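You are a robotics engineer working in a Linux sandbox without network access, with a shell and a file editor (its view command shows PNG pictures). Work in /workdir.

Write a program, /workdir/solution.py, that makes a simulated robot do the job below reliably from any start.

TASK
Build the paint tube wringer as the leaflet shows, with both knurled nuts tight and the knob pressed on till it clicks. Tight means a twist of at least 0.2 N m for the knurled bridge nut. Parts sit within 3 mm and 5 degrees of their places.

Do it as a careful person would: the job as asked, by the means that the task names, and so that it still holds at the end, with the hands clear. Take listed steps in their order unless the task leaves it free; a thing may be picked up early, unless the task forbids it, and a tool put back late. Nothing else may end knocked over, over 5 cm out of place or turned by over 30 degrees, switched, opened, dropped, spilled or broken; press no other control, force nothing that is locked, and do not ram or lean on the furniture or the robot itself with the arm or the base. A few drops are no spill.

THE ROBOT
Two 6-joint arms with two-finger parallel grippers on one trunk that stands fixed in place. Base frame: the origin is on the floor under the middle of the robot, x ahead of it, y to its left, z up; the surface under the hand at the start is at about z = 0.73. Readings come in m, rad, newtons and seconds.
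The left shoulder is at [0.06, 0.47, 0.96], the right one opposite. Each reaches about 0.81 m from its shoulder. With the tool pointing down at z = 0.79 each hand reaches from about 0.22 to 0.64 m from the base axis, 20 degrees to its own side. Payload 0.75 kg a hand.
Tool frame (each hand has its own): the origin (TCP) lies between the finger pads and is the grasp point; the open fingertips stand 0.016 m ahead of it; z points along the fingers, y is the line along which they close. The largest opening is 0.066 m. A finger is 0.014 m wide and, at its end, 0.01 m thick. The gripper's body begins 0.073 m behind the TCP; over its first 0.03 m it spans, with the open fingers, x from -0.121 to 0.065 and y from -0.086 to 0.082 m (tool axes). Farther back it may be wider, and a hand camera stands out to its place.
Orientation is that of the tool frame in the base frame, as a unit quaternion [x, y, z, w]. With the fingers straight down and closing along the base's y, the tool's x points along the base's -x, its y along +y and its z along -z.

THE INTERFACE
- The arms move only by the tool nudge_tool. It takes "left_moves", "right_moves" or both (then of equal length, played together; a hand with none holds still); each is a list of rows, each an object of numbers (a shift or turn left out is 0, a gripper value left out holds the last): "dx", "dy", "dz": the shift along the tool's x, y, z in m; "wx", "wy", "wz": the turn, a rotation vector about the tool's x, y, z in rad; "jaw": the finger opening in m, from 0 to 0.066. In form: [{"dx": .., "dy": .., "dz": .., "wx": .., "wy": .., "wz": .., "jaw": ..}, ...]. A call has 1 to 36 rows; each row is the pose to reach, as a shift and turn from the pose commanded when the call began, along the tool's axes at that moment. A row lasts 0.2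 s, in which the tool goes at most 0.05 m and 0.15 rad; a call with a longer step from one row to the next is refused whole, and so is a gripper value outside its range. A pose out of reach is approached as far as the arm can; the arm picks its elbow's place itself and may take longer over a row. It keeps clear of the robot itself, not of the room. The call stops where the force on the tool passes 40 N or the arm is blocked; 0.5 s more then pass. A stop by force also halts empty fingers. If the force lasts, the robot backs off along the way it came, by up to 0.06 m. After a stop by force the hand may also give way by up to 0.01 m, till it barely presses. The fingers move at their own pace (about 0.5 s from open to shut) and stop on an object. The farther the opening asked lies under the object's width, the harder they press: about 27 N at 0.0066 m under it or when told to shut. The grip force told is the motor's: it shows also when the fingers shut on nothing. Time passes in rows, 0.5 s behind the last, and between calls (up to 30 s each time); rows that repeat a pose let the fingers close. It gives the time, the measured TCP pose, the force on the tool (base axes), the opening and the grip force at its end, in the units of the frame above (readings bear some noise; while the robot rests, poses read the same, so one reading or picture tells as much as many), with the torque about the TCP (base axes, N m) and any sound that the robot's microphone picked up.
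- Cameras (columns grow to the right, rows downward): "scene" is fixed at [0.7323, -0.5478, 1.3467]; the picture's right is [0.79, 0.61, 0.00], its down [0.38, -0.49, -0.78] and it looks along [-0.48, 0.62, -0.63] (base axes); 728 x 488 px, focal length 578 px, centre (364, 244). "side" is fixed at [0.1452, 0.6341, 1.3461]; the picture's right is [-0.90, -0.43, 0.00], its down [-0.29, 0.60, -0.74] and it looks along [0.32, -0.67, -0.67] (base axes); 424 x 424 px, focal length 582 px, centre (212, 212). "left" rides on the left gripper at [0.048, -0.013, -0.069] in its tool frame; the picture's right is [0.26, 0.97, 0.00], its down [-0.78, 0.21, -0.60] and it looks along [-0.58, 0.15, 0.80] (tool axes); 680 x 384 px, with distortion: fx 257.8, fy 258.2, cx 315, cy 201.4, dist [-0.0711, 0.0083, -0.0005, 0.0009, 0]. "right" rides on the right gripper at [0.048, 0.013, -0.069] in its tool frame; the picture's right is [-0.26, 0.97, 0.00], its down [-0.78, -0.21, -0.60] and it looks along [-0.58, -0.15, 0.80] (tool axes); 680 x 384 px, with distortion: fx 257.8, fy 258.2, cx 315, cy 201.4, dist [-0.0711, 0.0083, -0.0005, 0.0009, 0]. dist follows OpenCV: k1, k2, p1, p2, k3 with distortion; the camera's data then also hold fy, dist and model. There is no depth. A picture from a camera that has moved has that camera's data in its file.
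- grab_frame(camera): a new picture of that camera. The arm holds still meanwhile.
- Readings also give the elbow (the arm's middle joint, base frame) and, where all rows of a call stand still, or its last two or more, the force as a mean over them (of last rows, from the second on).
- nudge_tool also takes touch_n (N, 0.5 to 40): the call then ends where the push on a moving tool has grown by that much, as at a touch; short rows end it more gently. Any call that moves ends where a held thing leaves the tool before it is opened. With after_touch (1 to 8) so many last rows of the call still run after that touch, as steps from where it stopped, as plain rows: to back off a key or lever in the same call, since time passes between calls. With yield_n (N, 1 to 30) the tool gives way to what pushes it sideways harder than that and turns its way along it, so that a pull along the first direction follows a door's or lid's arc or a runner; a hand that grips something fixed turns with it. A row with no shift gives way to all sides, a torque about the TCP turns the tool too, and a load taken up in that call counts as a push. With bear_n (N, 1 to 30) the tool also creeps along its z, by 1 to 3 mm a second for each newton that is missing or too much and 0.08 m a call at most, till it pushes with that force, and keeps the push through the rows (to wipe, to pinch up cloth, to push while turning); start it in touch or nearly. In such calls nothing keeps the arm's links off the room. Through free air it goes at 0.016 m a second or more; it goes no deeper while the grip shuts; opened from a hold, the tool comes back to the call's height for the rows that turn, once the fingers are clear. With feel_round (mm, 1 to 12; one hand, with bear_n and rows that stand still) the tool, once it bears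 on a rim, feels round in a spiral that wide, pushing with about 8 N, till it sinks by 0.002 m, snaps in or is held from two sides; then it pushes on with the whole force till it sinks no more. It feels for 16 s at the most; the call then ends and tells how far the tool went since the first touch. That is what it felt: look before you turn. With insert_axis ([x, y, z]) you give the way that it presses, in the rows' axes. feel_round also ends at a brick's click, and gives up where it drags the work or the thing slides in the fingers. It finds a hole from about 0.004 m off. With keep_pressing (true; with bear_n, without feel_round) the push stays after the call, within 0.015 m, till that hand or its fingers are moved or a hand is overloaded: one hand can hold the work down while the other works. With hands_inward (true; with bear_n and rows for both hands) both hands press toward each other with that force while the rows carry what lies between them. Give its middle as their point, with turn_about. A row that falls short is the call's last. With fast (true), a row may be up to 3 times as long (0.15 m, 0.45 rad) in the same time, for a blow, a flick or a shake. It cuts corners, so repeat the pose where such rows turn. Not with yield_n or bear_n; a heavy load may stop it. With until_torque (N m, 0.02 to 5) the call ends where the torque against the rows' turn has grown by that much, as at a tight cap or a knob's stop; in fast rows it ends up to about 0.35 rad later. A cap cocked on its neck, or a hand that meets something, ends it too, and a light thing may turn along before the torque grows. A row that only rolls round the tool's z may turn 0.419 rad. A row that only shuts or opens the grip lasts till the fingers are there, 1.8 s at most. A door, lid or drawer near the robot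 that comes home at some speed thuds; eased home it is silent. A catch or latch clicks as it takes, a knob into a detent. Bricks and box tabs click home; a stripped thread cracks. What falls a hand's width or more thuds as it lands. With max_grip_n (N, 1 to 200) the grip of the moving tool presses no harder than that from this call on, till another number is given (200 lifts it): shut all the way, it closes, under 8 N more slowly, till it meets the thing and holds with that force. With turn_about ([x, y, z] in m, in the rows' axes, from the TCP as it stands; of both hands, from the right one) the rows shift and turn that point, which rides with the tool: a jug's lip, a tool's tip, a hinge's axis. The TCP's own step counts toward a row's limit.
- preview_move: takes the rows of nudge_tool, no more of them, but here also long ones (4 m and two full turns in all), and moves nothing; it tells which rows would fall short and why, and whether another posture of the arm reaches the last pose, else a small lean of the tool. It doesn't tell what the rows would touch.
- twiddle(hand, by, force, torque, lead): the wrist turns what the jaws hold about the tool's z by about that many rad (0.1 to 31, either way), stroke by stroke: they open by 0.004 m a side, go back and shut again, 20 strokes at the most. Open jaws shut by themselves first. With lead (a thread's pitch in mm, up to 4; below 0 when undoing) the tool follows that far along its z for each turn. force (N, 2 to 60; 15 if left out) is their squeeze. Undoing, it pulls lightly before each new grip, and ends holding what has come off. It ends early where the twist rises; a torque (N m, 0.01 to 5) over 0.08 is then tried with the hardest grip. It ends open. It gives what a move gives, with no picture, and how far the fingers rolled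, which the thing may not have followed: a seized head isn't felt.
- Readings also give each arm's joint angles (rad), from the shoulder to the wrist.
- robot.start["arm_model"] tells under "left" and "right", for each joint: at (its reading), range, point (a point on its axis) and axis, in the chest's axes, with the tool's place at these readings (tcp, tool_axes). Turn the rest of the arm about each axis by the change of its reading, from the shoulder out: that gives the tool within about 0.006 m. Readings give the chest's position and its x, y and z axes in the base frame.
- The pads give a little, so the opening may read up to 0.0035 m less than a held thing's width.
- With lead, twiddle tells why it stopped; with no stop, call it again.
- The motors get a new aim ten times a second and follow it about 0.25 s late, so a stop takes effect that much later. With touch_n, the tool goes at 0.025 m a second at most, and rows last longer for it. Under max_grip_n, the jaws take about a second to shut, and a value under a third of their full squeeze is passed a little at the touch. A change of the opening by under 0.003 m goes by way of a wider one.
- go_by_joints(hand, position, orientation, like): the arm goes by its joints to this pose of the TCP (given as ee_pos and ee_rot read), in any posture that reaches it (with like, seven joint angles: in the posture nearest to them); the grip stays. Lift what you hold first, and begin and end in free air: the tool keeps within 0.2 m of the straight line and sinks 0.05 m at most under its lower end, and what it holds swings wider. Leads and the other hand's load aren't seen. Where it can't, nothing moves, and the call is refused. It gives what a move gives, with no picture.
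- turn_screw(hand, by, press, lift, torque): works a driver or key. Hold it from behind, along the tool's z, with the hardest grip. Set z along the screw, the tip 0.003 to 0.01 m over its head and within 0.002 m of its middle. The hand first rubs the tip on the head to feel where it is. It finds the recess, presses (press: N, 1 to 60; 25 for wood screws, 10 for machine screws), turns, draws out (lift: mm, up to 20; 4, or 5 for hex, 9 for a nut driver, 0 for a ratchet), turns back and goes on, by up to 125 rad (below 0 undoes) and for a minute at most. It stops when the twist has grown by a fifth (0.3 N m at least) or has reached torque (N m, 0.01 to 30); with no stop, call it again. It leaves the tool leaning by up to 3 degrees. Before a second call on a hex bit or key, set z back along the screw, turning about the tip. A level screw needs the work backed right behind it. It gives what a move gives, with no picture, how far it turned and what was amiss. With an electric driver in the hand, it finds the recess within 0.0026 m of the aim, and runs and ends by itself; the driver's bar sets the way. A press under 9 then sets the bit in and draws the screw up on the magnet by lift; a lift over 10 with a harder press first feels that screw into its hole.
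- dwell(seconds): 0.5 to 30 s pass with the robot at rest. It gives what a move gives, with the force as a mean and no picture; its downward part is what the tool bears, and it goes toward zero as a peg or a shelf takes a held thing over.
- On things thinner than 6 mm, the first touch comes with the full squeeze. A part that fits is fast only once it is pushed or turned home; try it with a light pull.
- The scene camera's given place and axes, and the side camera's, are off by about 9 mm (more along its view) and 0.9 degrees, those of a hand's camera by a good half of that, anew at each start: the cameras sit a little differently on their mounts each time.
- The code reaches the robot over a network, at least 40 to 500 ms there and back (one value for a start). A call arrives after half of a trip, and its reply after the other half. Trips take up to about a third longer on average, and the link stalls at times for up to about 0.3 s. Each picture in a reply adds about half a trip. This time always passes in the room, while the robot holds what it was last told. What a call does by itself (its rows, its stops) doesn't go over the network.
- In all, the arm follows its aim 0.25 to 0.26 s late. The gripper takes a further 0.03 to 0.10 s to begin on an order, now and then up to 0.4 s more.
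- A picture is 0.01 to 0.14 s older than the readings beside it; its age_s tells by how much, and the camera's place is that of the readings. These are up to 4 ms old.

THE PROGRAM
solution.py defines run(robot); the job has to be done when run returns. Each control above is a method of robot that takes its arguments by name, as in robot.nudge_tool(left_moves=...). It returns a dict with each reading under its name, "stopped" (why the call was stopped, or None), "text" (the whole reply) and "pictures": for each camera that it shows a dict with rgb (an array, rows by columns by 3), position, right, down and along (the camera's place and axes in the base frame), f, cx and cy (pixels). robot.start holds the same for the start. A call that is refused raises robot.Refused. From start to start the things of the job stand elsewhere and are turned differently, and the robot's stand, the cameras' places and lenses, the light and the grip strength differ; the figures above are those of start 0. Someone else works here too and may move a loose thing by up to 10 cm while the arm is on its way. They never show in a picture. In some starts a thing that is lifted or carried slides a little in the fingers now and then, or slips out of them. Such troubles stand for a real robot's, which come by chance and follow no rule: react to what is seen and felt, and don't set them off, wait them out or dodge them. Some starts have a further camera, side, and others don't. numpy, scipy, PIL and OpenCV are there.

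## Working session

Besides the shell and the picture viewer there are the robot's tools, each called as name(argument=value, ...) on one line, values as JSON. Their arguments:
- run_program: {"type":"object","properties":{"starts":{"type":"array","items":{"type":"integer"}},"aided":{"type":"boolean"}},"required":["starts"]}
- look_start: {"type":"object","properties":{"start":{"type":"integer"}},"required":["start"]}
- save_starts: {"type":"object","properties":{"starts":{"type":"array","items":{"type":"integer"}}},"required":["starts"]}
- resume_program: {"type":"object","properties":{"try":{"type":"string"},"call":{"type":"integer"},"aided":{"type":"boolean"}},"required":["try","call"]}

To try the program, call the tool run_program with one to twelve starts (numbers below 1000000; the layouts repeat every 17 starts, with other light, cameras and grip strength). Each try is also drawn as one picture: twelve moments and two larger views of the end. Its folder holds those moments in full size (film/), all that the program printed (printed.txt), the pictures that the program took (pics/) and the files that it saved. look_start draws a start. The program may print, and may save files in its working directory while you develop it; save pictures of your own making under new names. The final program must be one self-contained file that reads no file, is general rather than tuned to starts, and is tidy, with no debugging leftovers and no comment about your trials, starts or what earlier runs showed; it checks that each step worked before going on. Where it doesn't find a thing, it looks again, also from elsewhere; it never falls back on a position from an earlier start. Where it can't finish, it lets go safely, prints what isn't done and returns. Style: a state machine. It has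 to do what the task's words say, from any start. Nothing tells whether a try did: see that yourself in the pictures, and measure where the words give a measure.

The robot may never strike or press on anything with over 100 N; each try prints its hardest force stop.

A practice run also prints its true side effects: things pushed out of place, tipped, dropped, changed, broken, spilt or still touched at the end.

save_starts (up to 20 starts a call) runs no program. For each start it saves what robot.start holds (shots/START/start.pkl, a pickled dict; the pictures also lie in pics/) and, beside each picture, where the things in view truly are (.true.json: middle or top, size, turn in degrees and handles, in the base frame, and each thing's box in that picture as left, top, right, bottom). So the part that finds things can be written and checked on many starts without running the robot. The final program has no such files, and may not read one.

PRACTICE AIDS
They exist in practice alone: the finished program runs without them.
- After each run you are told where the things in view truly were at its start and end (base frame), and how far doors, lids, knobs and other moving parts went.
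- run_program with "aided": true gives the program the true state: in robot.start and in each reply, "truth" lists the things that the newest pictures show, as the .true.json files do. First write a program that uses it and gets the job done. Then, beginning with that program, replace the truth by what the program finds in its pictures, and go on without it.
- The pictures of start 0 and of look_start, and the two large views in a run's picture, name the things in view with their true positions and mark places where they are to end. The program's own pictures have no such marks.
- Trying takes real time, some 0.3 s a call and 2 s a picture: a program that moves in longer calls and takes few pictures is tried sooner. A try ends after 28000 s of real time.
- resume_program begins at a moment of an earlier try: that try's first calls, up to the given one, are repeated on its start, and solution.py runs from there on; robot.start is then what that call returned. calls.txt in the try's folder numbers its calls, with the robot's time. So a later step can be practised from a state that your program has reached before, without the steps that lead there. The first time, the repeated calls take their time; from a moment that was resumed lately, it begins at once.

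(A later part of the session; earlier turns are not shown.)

```bash
cd /workdir; wc -l src/*; cat src/70_job.py
```

```text
   111 src/10_geometry.py
   289 src/20_camera.py
   147 src/25_shapes.py
    46 src/27_parts.py
   289 src/30_arm.py
   121 src/35_kinds.py
   109 src/40_search.py
   205 src/50_planning.py
   346 src/60_bench.py
   352 src/70_job.py
  2015 total
# ---------------------------------------------------------------------------------------------- the job

THREAD_START, LEAD, FEEL_HEIGHT = 6.3 * MM, 1 * MM / (2 * np.pi), 0.9 * MM
APPROACH, CAUGHT, SKIDDED, SNAP_TRAVEL = 8 * MM, 3.5 * MM, 3.5 * MM, 2.5 * MM
WIGGLES = np.array([2, 3, 4, 4]) * MM
SEATED = np.array([0.8 * MM, 1.5 * MM, 0.6 * MM, 0.01, 0.01, 0.01])
ON_STUD = np.array([0.3 * MM, 0.3 * MM, 3 * MM, 0.005, 0.005, 1e-4])
NUDGES = np.array([[0, 0], [0, 0], [0.8, 0], [-0.8, 0], [0, 0.8], [0, -0.8]]) * MM
TIGHT, ROLL_FRICTION = 0.2, 0.06
KNURL, ASTRAY, SEAT_PLAY = 0.4 * MM, 2.2 * MM, 2.5 * MM
REGRIP_PLAY = np.array([0.9, 1.2, 1.6]) * MM
FIRM_STROKE = np.arange(11) * 0.06
LONGEST_SWING, MOST_TURNS, MOST_FIRM_STROKES = 14, 14, 12
MOST_TROUBLES = 12


def kit():
    """The parts in the leaflet's order."""
    def seat(rot, *place):
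        return pose(rot, np.array(place) * MM)

    nut_level = CHEEK_TOP + BRIDGE_THICK
    return [Part("steel roller", STEEL_KIND, seat(ALONG_SHAFT, SLOT_X, 0, 38), EZ, 47 * MM),
            Part("brass roller", BRASS_KIND, seat(ALONG_SHAFT, SLOT_X, 0, 59.5), EZ, 26 * MM),
            Part("bridge", BRIDGE_KIND, seat(None, STUD_X - 10, 0, CHEEK_TOP), EZ, (STUD_TOP - CHEEK_TOP) * MM),
            Part("left nut", NUT_KIND, seat(None, STUD_X, STUD_Y, nut_level), EZ, (STUD_TOP - nut_level) * MM),
            Part("right nut", NUT_KIND, seat(None, STUD_X, -STUD_Y, nut_level), EZ, (STUD_TOP - nut_level) * MM),
            Part("knob", KNOB_KIND, seat(ALONG_SHAFT, SLOT_X, -53.5, 38), -EY, 14.5 * MM)]


class Job:
    """The assembly as a state machine: each state is a method that gives the next state."""

    def __init__(self, robot):
        self.robot, self.parts = robot, kit()
        self.bench = self.part = self.turner = None
        self.calibrated = False
        self.troubles = 0

    def step(self, state):
        try:
            return state()
        except (Trouble, self.robot.Refused, np.linalg.LinAlgError) as trouble:
            print("Trouble:", trouble)
            LOG("TROUBLE", trouble)
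            self.troubles += 1
            return self.recover if self.bench and self.troubles < MOST_TROUBLES else self.give_up

    # ------------------------------------------------------------------ states

    def look_round(self):
        bench = self.bench = self.bench or Bench(self.robot, self.parts)
        for arm in bench.arms:
            arm.reset_command()
        views = bench.calibrate(bench.right) + bench.calibrate(bench.left)
        self.calibrated = True
        bench.find_lost(views)
        return self.choose_part

    def choose_part(self):
        self.part = next((part for part in self.parts if not part.done), None)
        if self.part is None:
            return self.finish
        return {NUT_KIND: self.start_nut, KNOB_KIND: self.press_on}.get(self.part.kind, self.lower_in)

    def lower_in(self):
        bench, part = self.bench, self.part
        if not self.sits(part):
            puts = choices(bench.arms, part.kind, part.kind.fine_grips, self.at(part.seat), bench.terrain(part), EZ)
            self.thread(part, self.take(part, puts), 0.0)
            self.leave(part)
        bench.build_in(part)
        return self.choose_part

    def start_nut(self):
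        bench, nut = self.bench, self.part
        loose = [part for part in self.parts if part.kind is NUT_KIND and not part.fitted]
        for part, place in zip(loose, sorted((part.place for part in loose), key=self.nut_order)):
            part.place = place
        puts = turning_choices(bench.arms, self.at(nut.seat), bench.terrain(nut))
        if puts and bench.is_in(nut):
            put = min(puts.values(), key=lambda put: put.total)
            self.reach_for(nut, put)
        else:
            put = bench.fetch(nut, puts)
            self.thread(nut, nut.seat @ pose(rot_z(put.arc[0])), THREAD_START)
            put.arm.relax()
            nut.arm, nut.place = None, self.at(raised(nut.seat, THREAD_START))
            if angle_between(put.arm.tool[:3, 2], put.tool[:3, 2]) > 0.05:
                self.grip_again(nut, put, THREAD_START, put.arc[0])
        self.turner, nut.fitted = put, True
        return self.run_nut_down

    def run_nut_down(self):
        """Long strokes, till the fingers slip round the seated nut. Least is the lowest that it may be by now."""
        nut, put = self.part, self.turner
        height = least = self.bench.misfit(nut)[0]
        angles, unseen, spent = put.arc[0] - put.arc, 0.0, 0.0
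        LOG("arc", len(put.arc), np.degrees(np.arccos(-put.grip.tool[2, 2])))
        while spent < MOST_TURNS * 2 * np.pi:
            turned, slipped, _ = self.stroke(nut, put, angles, least)
            height, least, unseen, spent = height - LEAD * turned, least - LEAD * turned, unseen + turned, spent + max(turned, 1.0)
            if unseen > 6 or slipped or turned < angles[-1] or least < FEEL_HEIGHT:
                height, unseen = self.nut_height(nut, max(height, 0.0), put.arm), 0.0
                least = min(least, height)
            if slipped and height < SEAT_PLAY:
                return self.tighten_nut
            self.grip_again(nut, put, height, put.arc[0])
        raise Trouble(f"the {nut.name} does not run down its stud")

    def tighten_nut(self):
        """Short, slow strokes with the hardest grip; longer ones would squeeze the fingers off the nut."""
        nut, put, twists = self.part, self.turner, []
        for _ in range(MOST_FIRM_STROKES):
            self.grip_again(nut, put, 0.0, put.arc.mean() + FIRM_STROKE.mean())
            _, slipped, twist = self.stroke(nut, put, FIRM_STROKE, 0.0, through=True)
            twists += [twist] * slipped
            if self.nut_height(nut, 0.0, put.arm) < SEAT_PLAY and is_tight(twists):
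                nut.arm, nut.width, nut.held = put.arm, put.grip.width, inverse(put.arm.tool) @ self.at(nut.seat)
                self.leave(nut)
                self.bench.build_in(nut)
                return self.choose_part
        raise Trouble(f"the {nut.name} does not get tight")

    def press_on(self):
        bench, knob = self.bench, self.part
        if not (self.clicked() and self.sits(knob)):
            way_in = bench.frame.place[:3, :3] @ knob.way_in
            goal = shifted(self.at(knob.seat), way_in * 3 * MM)
            seat = self.take(knob, choices(bench.arms, KNOB_KIND, KNOB_KIND.fine_grips, goal, bench.terrain(knob), way_in))
            bench.travel(knob.arm, knob.arm.pulled_in(self.tool_for(knob, seat, knob.way_in * 0.04 + EZ * 0.08)))
            self.check_both(knob)
            bench.sounds.clear()
            aim = self.thread(knob, seat, SNAP_TRAVEL)
            while not self.clicked():
                aim -= 1.5 * MM
                if aim < -16 * MM:
                    raise Trouble("the knob did not click")
                self.push(knob, seat, knob.way_in * aim)
                LOG("press", aim * 1e3, self.offset(knob, seat) * 1e3, knob.arm.force)
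            self.leave(knob)
            if not self.clicked():
                raise Trouble("the knob came loose again")
        bench.build_in(knob)
        return self.choose_part

    def recover(self):
        """Frees the hands, and finds the frame and every loose part anew."""
        bench = self.bench
        if not self.calibrated:
            return self.look_round
        for arm in bench.arms:
            if arm not in bench.parked:
                bench.withdraw(arm)
            load = bench.load_of(arm)
            if load is not None:
                if bench.frame.lost:
                    bench.relocate(bench.frame, arm)
                bench.lay_down(load, {})
        for part in bench.things:
            part.fitted, part.lost = part.done, not part.done
        bench.find_lost()
        return self.choose_part

    def give_up(self):
        for arm in self.bench.arms if self.bench else ():
            with suppress(Trouble, self.robot.Refused):
                self.bench.withdraw(arm)
                if self.bench.load_of(arm):
                    self.bench.lay_down(self.bench.load_of(arm), {})
                self.bench.park(arm)
        print("Not done:", ", ".join(part.name for part in self.parts if not part.done) or "clearing the hands")

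    def finish(self):
        for arm in self.bench.arms:
            self.bench.park(arm)
        print("The wringer is built.")

    # ------------------------------------------------------------------ putting parts in

    def at(self, seat):
        return self.bench.frame.place @ seat

    def sits(self, part):
        along, aside, tilt = self.bench.misfit(part)
        return abs(along) < 2.8 * MM and aside < 2.8 * MM and tilt < 0.07

    def clicked(self):
        """Whether the knob's catch was last heard to take rather than to let go."""
        heard = [sound for sound in self.bench.sounds if any(word in sound for word in ("snap", "click", "pop"))]
        return bool(heard) and "pop" not in heard[-1]

    def take(self, part, puts):
        """Fetches the part, and gives its seat turned as suits the hand."""
        frame = self.bench.frame.place
        put = self.bench.fetch(part, puts)
        return pose((inverse(frame) @ put.tool @ inverse(put.grip.tool))[:3, :3], part.seat[:3, 3])

    def tool_for(self, part, seat, offset):
        return self.at(shifted(seat, offset)) @ inverse(part.held)

    def offset(self, part, seat):
        """Where the held part is from its seat, in the frame's axes."""
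        return (inverse(self.bench.frame.place) @ part.arm.tool @ part.held)[:3, 3] - seat[:3, 3]

    def check_both(self, part):
        view = part.arm.look()
        self.bench.measure_load(part, view)
        self.bench.measure_frame(view, part.arm)

    def push(self, part, seat, offset):
        part.arm.move(self.tool_for(part, seat, offset), speed=0.004, free=False)

    def slide(self, part, seat, end, nudge, aim):
        """Feeds the part toward its seat in steps, keeping it lined up, till it is at the end, stays behind or skids off.
        Gives the aim reached."""
        arm, way_in, entry = part.arm, part.way_in, part.entry
        axis, guides = self.bench.frame.place[:3, :3] @ way_in, carry(part.held, part.kind.guides)
        slack, stuck_at, wiggles = 0.0, np.inf, []
        while True:
            offset = self.offset(part, seat)
            distance = offset @ way_in
            LOG("slide", aim * 1e3, offset * 1e3, arm.force)
            if distance > entry + MM:
                slack = np.clip(distance - aim, 0, CAUGHT)
            elif norm(sideways(offset, way_in)) > SKIDDED:
                return aim
            behind = distance - aim - slack
            if distance < stuck_at - 1.5 * MM:
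                stuck_at, wiggles = distance, list(WIGGLES)
            if distance < end + 0.3 * MM or behind > CAUGHT and (distance < end + 1.5 * MM or not wiggles):
                return aim
            if behind > CAUGHT:
                LOG("  wiggle")
                arm.wiggle(wiggles.pop(0))
                aim -= MM
            else:
                close = -MM < distance - entry < 4.5 * MM
                if behind < CAUGHT / 2:
                    arm.settle(self.tool_for(part, seat, way_in * distance + nudge), guides, axis, (0.6 if close else 1.1) * MM, tries=1 + 2 * close)
                aim -= 2 * MM if abs(distance - entry) < 6 * MM or behind > CAUGHT / 2 else 3.5 * MM
            self.push(part, seat, way_in * aim + nudge)

    def thread(self, part, seat, end):
        """Lines the held part up before its entry and slides it in till it is this far from its seat.
        Tries anew where it catches; a nut that holds on when drawn back has taken its thread. Gives the aim reached."""
        arm, way_in, entry = part.arm, part.way_in, part.entry
        self.bench.travel(arm, arm.pulled_in(self.tool_for(part, seat, way_in * (entry + 0.024))))
        for nudge in NUDGES @ np.array([EX, np.cross(way_in, EX)]):
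            arm.move(self.tool_for(part, seat, way_in * (entry + APPROACH + 0.005)), speed=0.006)
            self.check_both(part)
            arm.move(self.tool_for(part, seat, way_in * (entry + APPROACH) + nudge), speed=0.004)
            along = entry + APPROACH
            for _ in range(2):
                aim = self.slide(part, seat, end, nudge, along)
                self.check_both(part)
                along, aside, tilt = self.bench.misfit(part)
                LOG("threaded", self.offset(part, seat) * 1e3, np.degrees(tilt))
                if along - end < min(2.5 * MM, (entry - end) / 2) and aside < SKIDDED and tilt < 0.13:
                    return aim
                if along > entry - 5 * MM or aside > 2.5 * MM or tilt > 0.13:
                    break
            if not self.bench.draw_out(part):
                if part.kind is NUT_KIND:
                    return aim
                break
        raise Trouble(f"the {part.name} does not go into its place")

    def leave(self, part):
        """Lets go, and sees that the part sits in its place."""
        bench, arm = self.bench, part.arm
        bench.let_go(part)
        part.place, part.fitted = self.at(part.seat), True
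        view = arm.look()
        bench.measure_frame(view, arm)
        part.place, score = fit(part.kind.shape, part.place, [view], SEATED, bench.solids(part), (5, 3))
        LOG("seated", part.name, gap(part.place, self.at(part.seat)), score)
        if score < 0.35 or not self.sits(part):
            raise Trouble(f"the {part.name} does not sit in its place")
        part.place = self.at(part.seat)

    # ------------------------------------------------------------------ nuts

    def nut_order(self, place):
        """A nut that is on the stud already comes first, else the one farther left."""
        return norm((place - self.at(self.part.seat))[:3, 3]) > 15 * MM, -place[1, 3]

    def stroke(self, nut, put, angles, height, through=False):
        """Turns the held nut clockwise about its stud, near its seat step by step. Fingers that slip ride up on the knurl,
        which ends the stroke unless it is to go through. Gives the angle done, whether they slipped, and the most twist felt."""
        arm, axis = put.arm, self.at(nut.seat)
        closing = unit(sideways(arm.tool[:3, 1], EZ))
        axis = shifted(axis, closing * (closing @ (arm.tool - axis)[:3, 3]))
        start = inverse(axis) @ arm.tool
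        tools = [axis @ pose(rot_z(-angle), -EZ * min(LEAD * angle, max(height, 0))) @ start for angle in angles]
        done, narrowest, slipped, twist, astray = 0, arm.opening, False, 0.0, False
        while done < len(angles) - 1 and not astray and (through or not slipped):
            goal = np.clip((height - LEAD * angles > FEEL_HEIGHT).sum() - 1, done + 1, done + LONGEST_SWING)
            arm.swing_round(tools, done, goal, wait=2)
            done, narrowest, twist = goal, min(narrowest, arm.opening), max(twist, arm.torque[2])
            astray = norm(gap(arm.tool, tools[done])[:2]) > ASTRAY
            slipped = bool(slipped or arm.opening > narrowest + KNURL or arm.torque[2] > TIGHT + ROLL_FRICTION)
            LOG("stroke", angles[done], (height - LEAD * angles[done]) * 1e3, gap(arm.tool, tools[done]), arm.opening * 1e3, arm.torque[2], slipped)
        return angles[done], slipped, twist

    def nut_height(self, nut, guess, arm):
        view = arm.look()
        nut.place = self.at(raised(nut.seat, guess))
        self.bench.measure_frame(view, arm)
        if not self.bench.measure(nut, view, ON_STUD):
            raise Trouble(f"the {nut.name} is not on its stud")
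        return self.bench.misfit(nut)[0]

    def reach_for(self, nut, put):
        """Brings the open hand down round a nut that is on its stud."""
        bench, arm, height = self.bench, put.arm, self.bench.misfit(nut)[0]
        bench.park(bench.other(arm))
        arm.set_jaws(put.grip.opening)
        bench.travel(arm, backed(raised(put.tool, height), HOVER))
        height = self.nut_height(nut, height, arm)
        arm.move(backed(self.at(raised(nut.seat, height) @ pose(rot_z(put.arc[0]))) @ put.grip.tool, 0.004), speed=0.008)
        self.grip_again(nut, put, height, put.arc[0])

    def grip_again(self, nut, put, height, angle):
        """Opens, swings to this angle of the arc and takes hold of the nut anew."""
        arm, arc = put.arm, put.arc
        arm.relax()
        arm.set_jaws(put.grip.opening)
        level = raised(self.at(nut.seat), max(1.5 * MM, height - MM))
        here = arc[0] - (arc[0] + 0.3 - yaw_of(inverse(level) @ arm.tool @ inverse(put.grip.tool))) % (2 * np.pi) + 0.3
        tools = [level @ pose(rot_z(a)) @ put.grip.tool for a in np.linspace(here, angle, int(abs(angle - here) / ARC_STEP) + 2)]
        arm.swing_round(tools, 0, len(tools) - 1)
        middle = carry(inverse(put.grip.tool), [NUT_KIND.centre])
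        if not any(arm.settle(tools[-1], middle, EZ, within, 2 * within, 3) for within in REGRIP_PLAY):
            raise Trouble(f"the hand cannot get round the {nut.name}")
        arm.set_jaws(0)
        if abs(arm.opening - put.grip.width) > 3 * MM:
            raise Trouble(f"the {nut.name} is not on its stud")
        arm.relax()


def is_tight(twists):
    """From the most twist felt in each stroke that slipped. It is read at rest, when some of it has eased, so a clear one
    counts soon and a bare one only after more strokes."""
    return any(len(twists) >= count and max(twists) > level for count, level in ((2, TIGHT + 2 * ROLL_FRICTION), (4, TIGHT + ROLL_FRICTION), (7, TIGHT)))


def run(robot):
    job = Job(robot)
    state = job.look_round
    while state:
        state = job.step(state)
```

```bash
cd /workdir; cat src/60_bench.py
```

```text
# ---------------------------------------------------------------------------------------------- handling

TOUR = ((0, 0.06, 0.30, 0, 0, 0), (0, 0.06, 0.26, -50, 0, 0), (0, 0.06, 0.22, -100, 0, 0), (0, 0.06, 0.22, -40, 20, 0),
        (0, 0.06, 0.22, -10, 0, 25), (0, 0.06, 0.22, 20, -15, 0), (0, 0.06, 0.22, 60, 0, 0), (0, 0.06, 0.22, 100, 0, -10),
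        (0, 0.06, 0.22, 40, 10, -20), (0, 0.06, 0.2, 0, 0, 0))
SWEEP = ((-0.07, 0.2, 0.24, 0), (0.08, 0.2, 0.24, -40), (0, 0.25, 0.24, 60), (0.09, 0.03, 0.24, -150), (0.06, 0, 0.24, 20), (-0.1, 0, 0.24, 90))
UNKNOWN = Shape([block((-200, 180), (-430, 400), (0, 97))], step=500)
CLEARANCE = 16 * MM
HOVER, LIFT = 0.045, 0.025
RELEASE_HEIGHTS = np.array([0, 3, 6, 10]) * MM
FINGERTIPS = np.array([[0, -0.02, 0.01], [0, 0.02, 0.01]])
AT_REST = np.array([4 * MM, 4 * MM, 0.6 * MM, 0.015, 0.015, 0.06])
CAMERA_DOUBT = np.array([1 * MM, 1 * MM, 1 * MM, 0.008, 0.008, 0.008])
FRAME_TOP = EZ * CHEEK_TOP * MM
CHANCE_MATCH, FRAME_SEEN, FRAME_SURE = 0.25, 0.38, 0.52
DRAW_STEP, HELD_BACK = 3 * MM, 6.5 * MM
JOGS = np.concatenate([np.diag([3 * MM, 3 * MM, 0, 0, 0, 0.04])[[0, 1, 5]] * sign for sign in (-1, 1)])
SNUG = np.array([0.3 * MM, 0.3 * MM, 0.3 * MM, 0.02, 0.012, 0.012])
IN_FINGERS = np.array([3 * MM, 0.3 * MM, 2.5 * MM, 0.05, 0.1, 0.012])
SINKING = np.array([0, 0, 2.5 * MM, 0, 0, 0])
SLIDES = [np.array([x * MM, 0, z * MM, 0, tip, 0]) for x, z, tip in ((-7, 0, 0), (7, 0, 0), (0, 5, 0), (0, 0, -0.15), (0, 0, 0.15))]


class Part:
    """A thing of the job: where it is, who holds it how, and its seat on the frame.
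    It comes to its seat from the side way_in and first meets the frame at the distance entry.
    A fitted part rides with the frame; once its step is done, it counts as a piece of the frame."""

    def __init__(self, name, kind, seat=None, way_in=EZ, entry=0.0):
        self.name, self.kind, self.seat, self.way_in, self.entry = name, kind, seat, way_in, entry
        self.place = self.arm = self.held = self.width = None
        self.match = 1.0
        self.lost, self.fitted, self.done = True, False, False


class Bench:
    """The two arms and all that is known about the things before them."""

    def __init__(self, robot, parts):
        mat = find_mat(robot)
        self.sounds = []
        self.arms = self.left, self.right = [Arm(robot, side, mat, self.sounds) for side in ("left", "right")]
        self.frame = Part("frame", frame_kind([]))
        self.parts = parts
        self.things = [self.frame, *parts]
        self.parked, self.mishaps = set(), []

    def solids(self, *without):
        known = [part for part in self.things if not (part.lost or part.done or part.arm or part in without)]
        return [(ROBOT_SLAB, self.slab), (FIXTURES, np.eye(4))] + [(part.kind.shape, part.place) for part in known]

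    @property
    def slab(self):
        """The robot's foot, from where its two shoulders have been found to be."""
        across = self.left.root - self.right.root
        rot = rot_z(np.arctan2(-across[0], across[1]))
        middle = np.mean([arm.root - rot @ arm.shoulder for arm in self.arms], 0)
        return pose(rot, [*middle[:2], -MAT_HEIGHT])

    def terrain(self, *without):
        return Terrain(self.solids(*without) + [(UNKNOWN, np.eye(4))] * any(part.lost for part in self.things), self.mishaps)

    def load_of(self, arm):
        return next((part for part in self.parts if part.arm is arm), None)

    def put(self, part, place):
        for rider in self.parts if part is self.frame else ():
            if rider.fitted:
                rider.place = place @ inverse(part.place) @ rider.place
        part.place, part.lost = place, False

    def build_in(self, part):
        part.fitted = part.done = True
        self.frame.kind = frame_kind([part for part in self.parts if part.done])

    def misfit(self, part):
        """How far the part is from its seat: along its way in, aside, and in tilt."""
        place = inverse(self.frame.place) @ part.place
        offset, tilt = (place - part.seat)[:3, 3], angle_between(place[:3, 2], part.seat[:3, 2])
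        tilt = min(tilt, np.pi - tilt) if part.kind is BRASS_KIND else tilt
        return offset @ part.way_in, norm(sideways(offset, part.way_in)), tilt

    def is_in(self, part):
        """Whether the part is in its place or part of the way in."""
        along, aside, _ = self.misfit(part)
        return aside < 7 * MM and -5 * MM < along < part.entry + 2 * MM

    # ------------------------------------------------------------------ going about

    def outline(self, arm):
        load = self.load_of(arm)
        points = [PALM, fingers(arm.opening)]
        return np.concatenate(points + [carry(load.held, load.kind.shape.points)] if load else points)

    def travel(self, arm, goal):
        """Takes the hand to a pose, as high over everything as it must and no higher."""
        terrain, points, stops = self.terrain(), self.outline(arm), [arm.tool, goal]
        way, smooth = arm.way_through(stops)
        if not smooth:
            stops[1:1] = [arm.pulled_in(pose(swing(end[:3, 2], -EZ) @ end[:3, :3], end[:3, 3])) for end in stops]
            way, _ = arm.way_through(stops)
        height = max(tool[2, 3] + terrain.rise(carry(tool, points), CLEARANCE) for tool in way)
        corners = [arm.pulled_in(raised(stop, max(0.0, height - stop[2, 3]))) for k, stop in enumerate(stops)
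                   if height > stop[2, 3] + MM or 0 < k < len(stops) - 1]
        self.parked.discard(arm)
        arm.move(*corners, goal, speed=0.022 if self.load_of(arm) else 0.032, wait=2)

    def park(self, arm):
        if arm not in self.parked:
            self.travel(arm, arm.model.base @ pose(DOWN, [0.33, 0.45 * arm.outward, 1.0]))
            self.parked.add(arm)

    def other(self, arm):
        return self.right if arm is self.left else self.left

    def withdraw(self, arm):
        """Backs the hand out of whatever went wrong into free air, and brings its command in order.
        A part that has slipped or holds on to the frame is let go."""
        load = self.load_of(arm)
        if load is not None:
            load.place = arm.tool @ load.held
            if not (self.holds(load) and self.draw_out(load)):
                load.arm, load.lost, load = None, True, None
        if load is None:
            arm.set_jaws(min(OPEN, arm.opening + RELEASE))
        arm.relax()
        out = arm.pulled_in(backed(arm.tool, 0.03) if load is None else raised(arm.tool, LIFT))
        clear = arm.pulled_in(raised(out, max(0.0, self.terrain().rise(carry(out, self.outline(arm)), CLEARANCE))))
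        arm.move(out, clear, speed=0.008, free=False)
        arm.reset_command()

    def vantage(self, arm, target, distance, yaw, lean=(0, 0), slide=0.0):
        """A pose from which the camera sees the target: leaning, or sliding toward the shoulder, till it is in reach."""
        out = unit((target - arm.root) * [1, 1, 0])
        heading = rot_z(np.arctan2(out[1], out[0]))
        terrain, points = self.terrain(), self.outline(arm)
        for k in range(14):
            tilt = np.radians([lean[0] * arm.outward, lean[1] - (0 if slide else 3.5 * k), 0])
            rot = turn(heading @ tilt) @ heading @ rot_z(np.radians(yaw) * arm.outward) @ DOWN
            camera = pose(rot) @ arm.model.mount
            tool = pose(rot, target - out * slide * k - distance * camera[:3, :3] @ unit([0, -0.3, 1]) - camera[:3, 3])
            tool = raised(tool, max(0.0, terrain.rise(carry(tool, points), CLEARANCE) + 0.01))
            if arm.reaches(tool, 0.578):
                return tool
        return None

    def views_from(self, arm, stations, learn=False):
        views = []
        self.park(self.other(arm))
        for station in stations:
            tool = self.vantage(arm, *station)
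            if tool is not None:
                self.travel(arm, tool)
                views.append(arm.look(learn))
        return views

    # ------------------------------------------------------------------ looking

    def calibrate(self, arm):
        """Shows the mat to the hand's camera from many postures, and gives the pictures."""
        stations = [(np.array([x, y * arm.outward, 0]), distance, yaw, lean, 0.02) for x, y, distance, yaw, *lean in TOUR]
        views = self.views_from(arm, stations, learn=True) + self.sweep(arm, learn=True)
        if len(arm.model.sightings) < 8:
            raise Trouble(f"the {arm.side} camera cannot make out the mat's grid")
        return [view for view in views if view.located]

    def sweep(self, arm, learn=False, twist=0):
        stations = [(np.array([x, y * arm.outward, 0]), distance, yaw + twist) for x, y, distance, yaw in SWEEP]
        return self.views_from(arm, stations, learn)

    def hints(self, part):
        """Where to look first for a part seen before: where that was, and on the way into its seat."""
        hints = [] if part.place is None else [[part.place]]
        if hints and part is not self.frame and norm((part.place - self.frame.place @ part.seat)[:3, 3]) < 0.08:
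            hints.append([self.frame.place @ shifted(part.seat, part.way_in * part.entry * share) for share in (0, 0.5, 1)])
        return hints

    def could_lie(self, kind, terrain, place):
        """Whether a thing could be there: before the robot, and not in mid-air."""
        return (carry(inverse(self.slab), place[:3, 3])[0] > ROBOT_FRONT
                and terrain.rise(carry(place, kind.shape.points), 4 * MM, grazing=True) > -8 * MM)

    def recognise(self, views):
        """Searches the pictures for the things that are lost. True if none is left."""
        for part in self.things:
            if part.lost and (part is self.frame or not self.frame.lost):
                alike = [other for other in self.things if other.lost and other.kind is part.kind]
                hints = [hint for other in alike for hint in self.hints(other)]
                possible = partial(self.could_lie, part.kind, Terrain(self.solids()))
                for other, (place, score) in zip(alike, search(part.kind, views, self.solids(), len(alike), hints, possible)):
                    self.put(other, place)
                    LOG("found", other.name, place, score)
        return not any(part.lost for part in self.things)

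    def find_lost(self, views=()):
        """Searches these pictures, then looks all over the table, again and again from other sides."""
        views, twists = list(views), [0, 45, -45]
        while not (views and self.recognise(views[-32:])):
            if not twists:
                raise Trouble("cannot find the " + " and the ".join(part.name for part in self.things if part.lost))
            twist = twists.pop(0)
            views += [view for arm in sorted(self.arms, key=lambda arm: arm in self.parked) for view in self.sweep(arm, twist=twist)]

    def relocate(self, part, arm):
        """Finds a thing that is no longer where it was: first close by, then all over the table."""
        part.lost = True
        self.find_lost(self.views_from(arm, [(part.place[:3, 3] * [1, 1, 0], 0.25, yaw) for yaw in (-70, 0, 70)]))

    def measure(self, part, view, spread=AT_REST, spans=(10, 6, 3)):
        """Corrects a lying part's pose from a close picture. Gives the match, or zero if it is not there."""
        place, score = rate(part.kind, part.place, [view], self.solids(part), spread, spans)
        LOG("measure", part.name, gap(place, part.place), score)
        if score < 0.25:
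            return 0.0
        part.place = place
        return score

    def measure_frame(self, view, arm):
        """Corrects where the frame stands; where no grid was seen, also the height and lean of the camera."""
        frame, shape, load = self.frame.place, self.frame.kind.shape, self.load_of(arm)
        others = self.solids(self.frame) + ([(load.kind.shape, view.tool @ load.held)] if load else [])
        spread = np.diag(FLAT ** 2) + spread_about(view.place, CAMERA_DOUBT / (6 if view.located else 1), frame[:3, 3])
        fits = [fit(shape, frame, [view], spread, others, spans) for spans in ((5, 3), (14, 9, 5, 3))]
        if best_of(fits)[1] < FRAME_SURE:
            fits += [fit(shape, stepped(frame, jog), [view], spread, others, (9, 5, 3)) for jog in JOGS]
        place, score = max(fits, key=lambda found: (found[1] - CHANCE_MATCH) * len(shape.edges(found[0], view, others)[0]))
        LOG("frame", gap(place, frame), score)
        if score < FRAME_SEEN:
            self.frame.lost = True
            raise Trouble("the frame is not where it was")
        self.put(self.frame, pose(rot_z(yaw_of(place)), carry(place, FRAME_TOP) * [1, 1, 0]))
        fix = self.frame.place @ inverse(place)
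        arm.touch_up, view.place, view.tool = fix @ arm.touch_up, fix @ view.place, fix @ view.tool

    @staticmethod
    def holds(part):
        return part.width - 4.5 * MM < part.arm.opening < part.width + 3.5 * MM

    def measure_load(self, part, view):
        """Corrects how the part sits between the fingers. It is taken to have slid only where that matches clearly better."""
        if not self.holds(part):
            raise Trouble(f"the {part.name} left the fingers")

        def fitted(deviations, slide=0 * SNUG):
            guess = view.tool @ stepped(part.held, slide)
            spread = spread_about(view.tool, deviations, guess[:3, 3]) + np.diag(SINKING ** 2)
            return fit(part.kind.shape, guess, [view], spread, self.solids(), (12, 6, 3))

        snug, loose = fitted(SNUG), fitted(IN_FINGERS)
        if max(snug[1], loose[1]) < 0.8 * part.match:
            loose = best_of([loose] + [fitted(IN_FINGERS, slide) for slide in SLIDES])
        place, score = loose if loose[1] > 1.12 * snug[1] else snug
        LOG("load", part.name, gap(inverse(view.tool) @ place, part.held), snug[1], loose[1], part.arm.opening)
        part.held, part.place, part.match = inverse(view.tool) @ place, place, score

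    # ------------------------------------------------------------------ taking and leaving

    def pick(self, part, choice):
        """Takes a part up. False if it was not where it had been seen."""
        arm, grip = choice.arm, choice.grip
        part.place = choice.tool @ inverse(grip.tool)
        self.mishaps.append(choice.tool)
        self.park(self.other(arm))
        arm.set_jaws(grip.opening)
        self.travel(arm, backed(choice.tool, HOVER))
        match, tool = self.measure(part, arm.look()), part.place @ grip.tool
        if not match or norm((tool - choice.tool)[:3, 3]) > 5 * MM:
            self.mishaps.pop()
            if match < 0.4:
                self.relocate(part, arm)
            return False
        for distance in (0.02, 0.007, 0.0):
            arm.move(backed(tool, distance), speed=0.008)
        arm.settle(tool, FINGERTIPS, EZ, 1.0 * MM, 1.3 * MM)
        LOG("at grip", part.name, gap(arm.tool, tool), arm.force)
        if norm(gap(arm.tool, tool)[:3]) > 4 * MM:
            raise Trouble(f"the fingers did not get round the {part.name}")
        held = inverse(arm.tool) @ part.place
        arm.set_jaws(0)
        part.arm, part.width, part.match = arm, grip.width, 0.55
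        part.held = part.kind.between_jaws(held)
        if not self.draw_out(part):
            raise Trouble(f"the {part.name} has jammed")
        arm.move(arm.pulled_in(raised(arm.tool, LIFT)), speed=0.01)
        self.measure_load(part, arm.look())
        self.mishaps.pop()
        return True

    def draw_out(self, part):
        """Draws a held part out of its place, if it is in it, in short steps.
        False if it holds on, as a nut in its thread does: a harder pull would drag the frame."""
        if self.is_in(part):
            arm, start, way = part.arm, part.arm.tool, self.frame.place[:3, :3] @ part.way_in
            arm.relax()
            for distance in np.arange(DRAW_STEP, part.entry - self.misfit(part)[0] + 12 * MM, DRAW_STEP):
                goal = arm.pulled_in(shifted(start, distance * way))
                arm.move(goal, speed=0.004, free=False)
                LOG("draw", distance * 1e3, (goal - arm.tool)[:3, 3] @ way * 1e3, arm.force)
                if (goal - arm.tool)[:3, 3] @ way > HELD_BACK:
                    arm.relax()
                    return False
        return True

    def let_go(self, part):
        arm = part.arm
        part.place = arm.tool @ part.held
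        arm.relax()
        arm.set_jaws(min(OPEN, part.width + RELEASE))
        part.arm = None
        tool = arm.tool
        arm.move(backed(tool, 0.012), backed(tool, HOVER), speed=0.01)

    def lay_down(self, part, puts):
        """Puts the held part on the mat where a hand can best take it on to one of the puts."""
        arm = part.arm
        hold = Choice(0.0, arm, Grip(inverse(part.held), part.width, part.width + RELEASE), arm.tool)
        for height in RELEASE_HEIGHTS:
            _, _, spot = relay(part.kind, part.place, [hold], puts, Terrain(self.solids(), self.mishaps), height=height)
            LOG("lay", part.name, spot)
            if spot is not None:
                break
        else:
            raise Trouble(f"there is no room to lay the {part.name} down")
        self.travel(arm, arm.pulled_in(raised(spot, LIFT) @ inverse(part.held)))
        self.measure_load(part, arm.look())
        for above in (0.012, 0.004, 0.0):
            arm.move(raised(spot, above) @ inverse(part.held), speed=0.006, free=above > 0)
        LOG("laid", gap(arm.tool @ part.held, spot), arm.force)
        self.let_go(part)
        part.place = shifted(spot, (part.place - spot)[:3, 3] * [1, 1, 0] - height * EZ)

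    def fetch(self, part, puts):
        """Gets the part into a hand that can fit it, and gives that hand's choice among the puts."""
        if not puts:
            raise Trouble(f"no hand reaches the place of the {part.name}")
        for _ in range(6):
            pick, put = plan(self.arms, part.kind, part.place, puts, self.terrain(part))
            if pick is None:
                raise Trouble(f"no hand can take the {part.name}")
            if self.pick(part, pick):
                if put is not None:
                    return put
                self.lay_down(part, puts)
        raise Trouble(f"could not get hold of the {part.name}")
```

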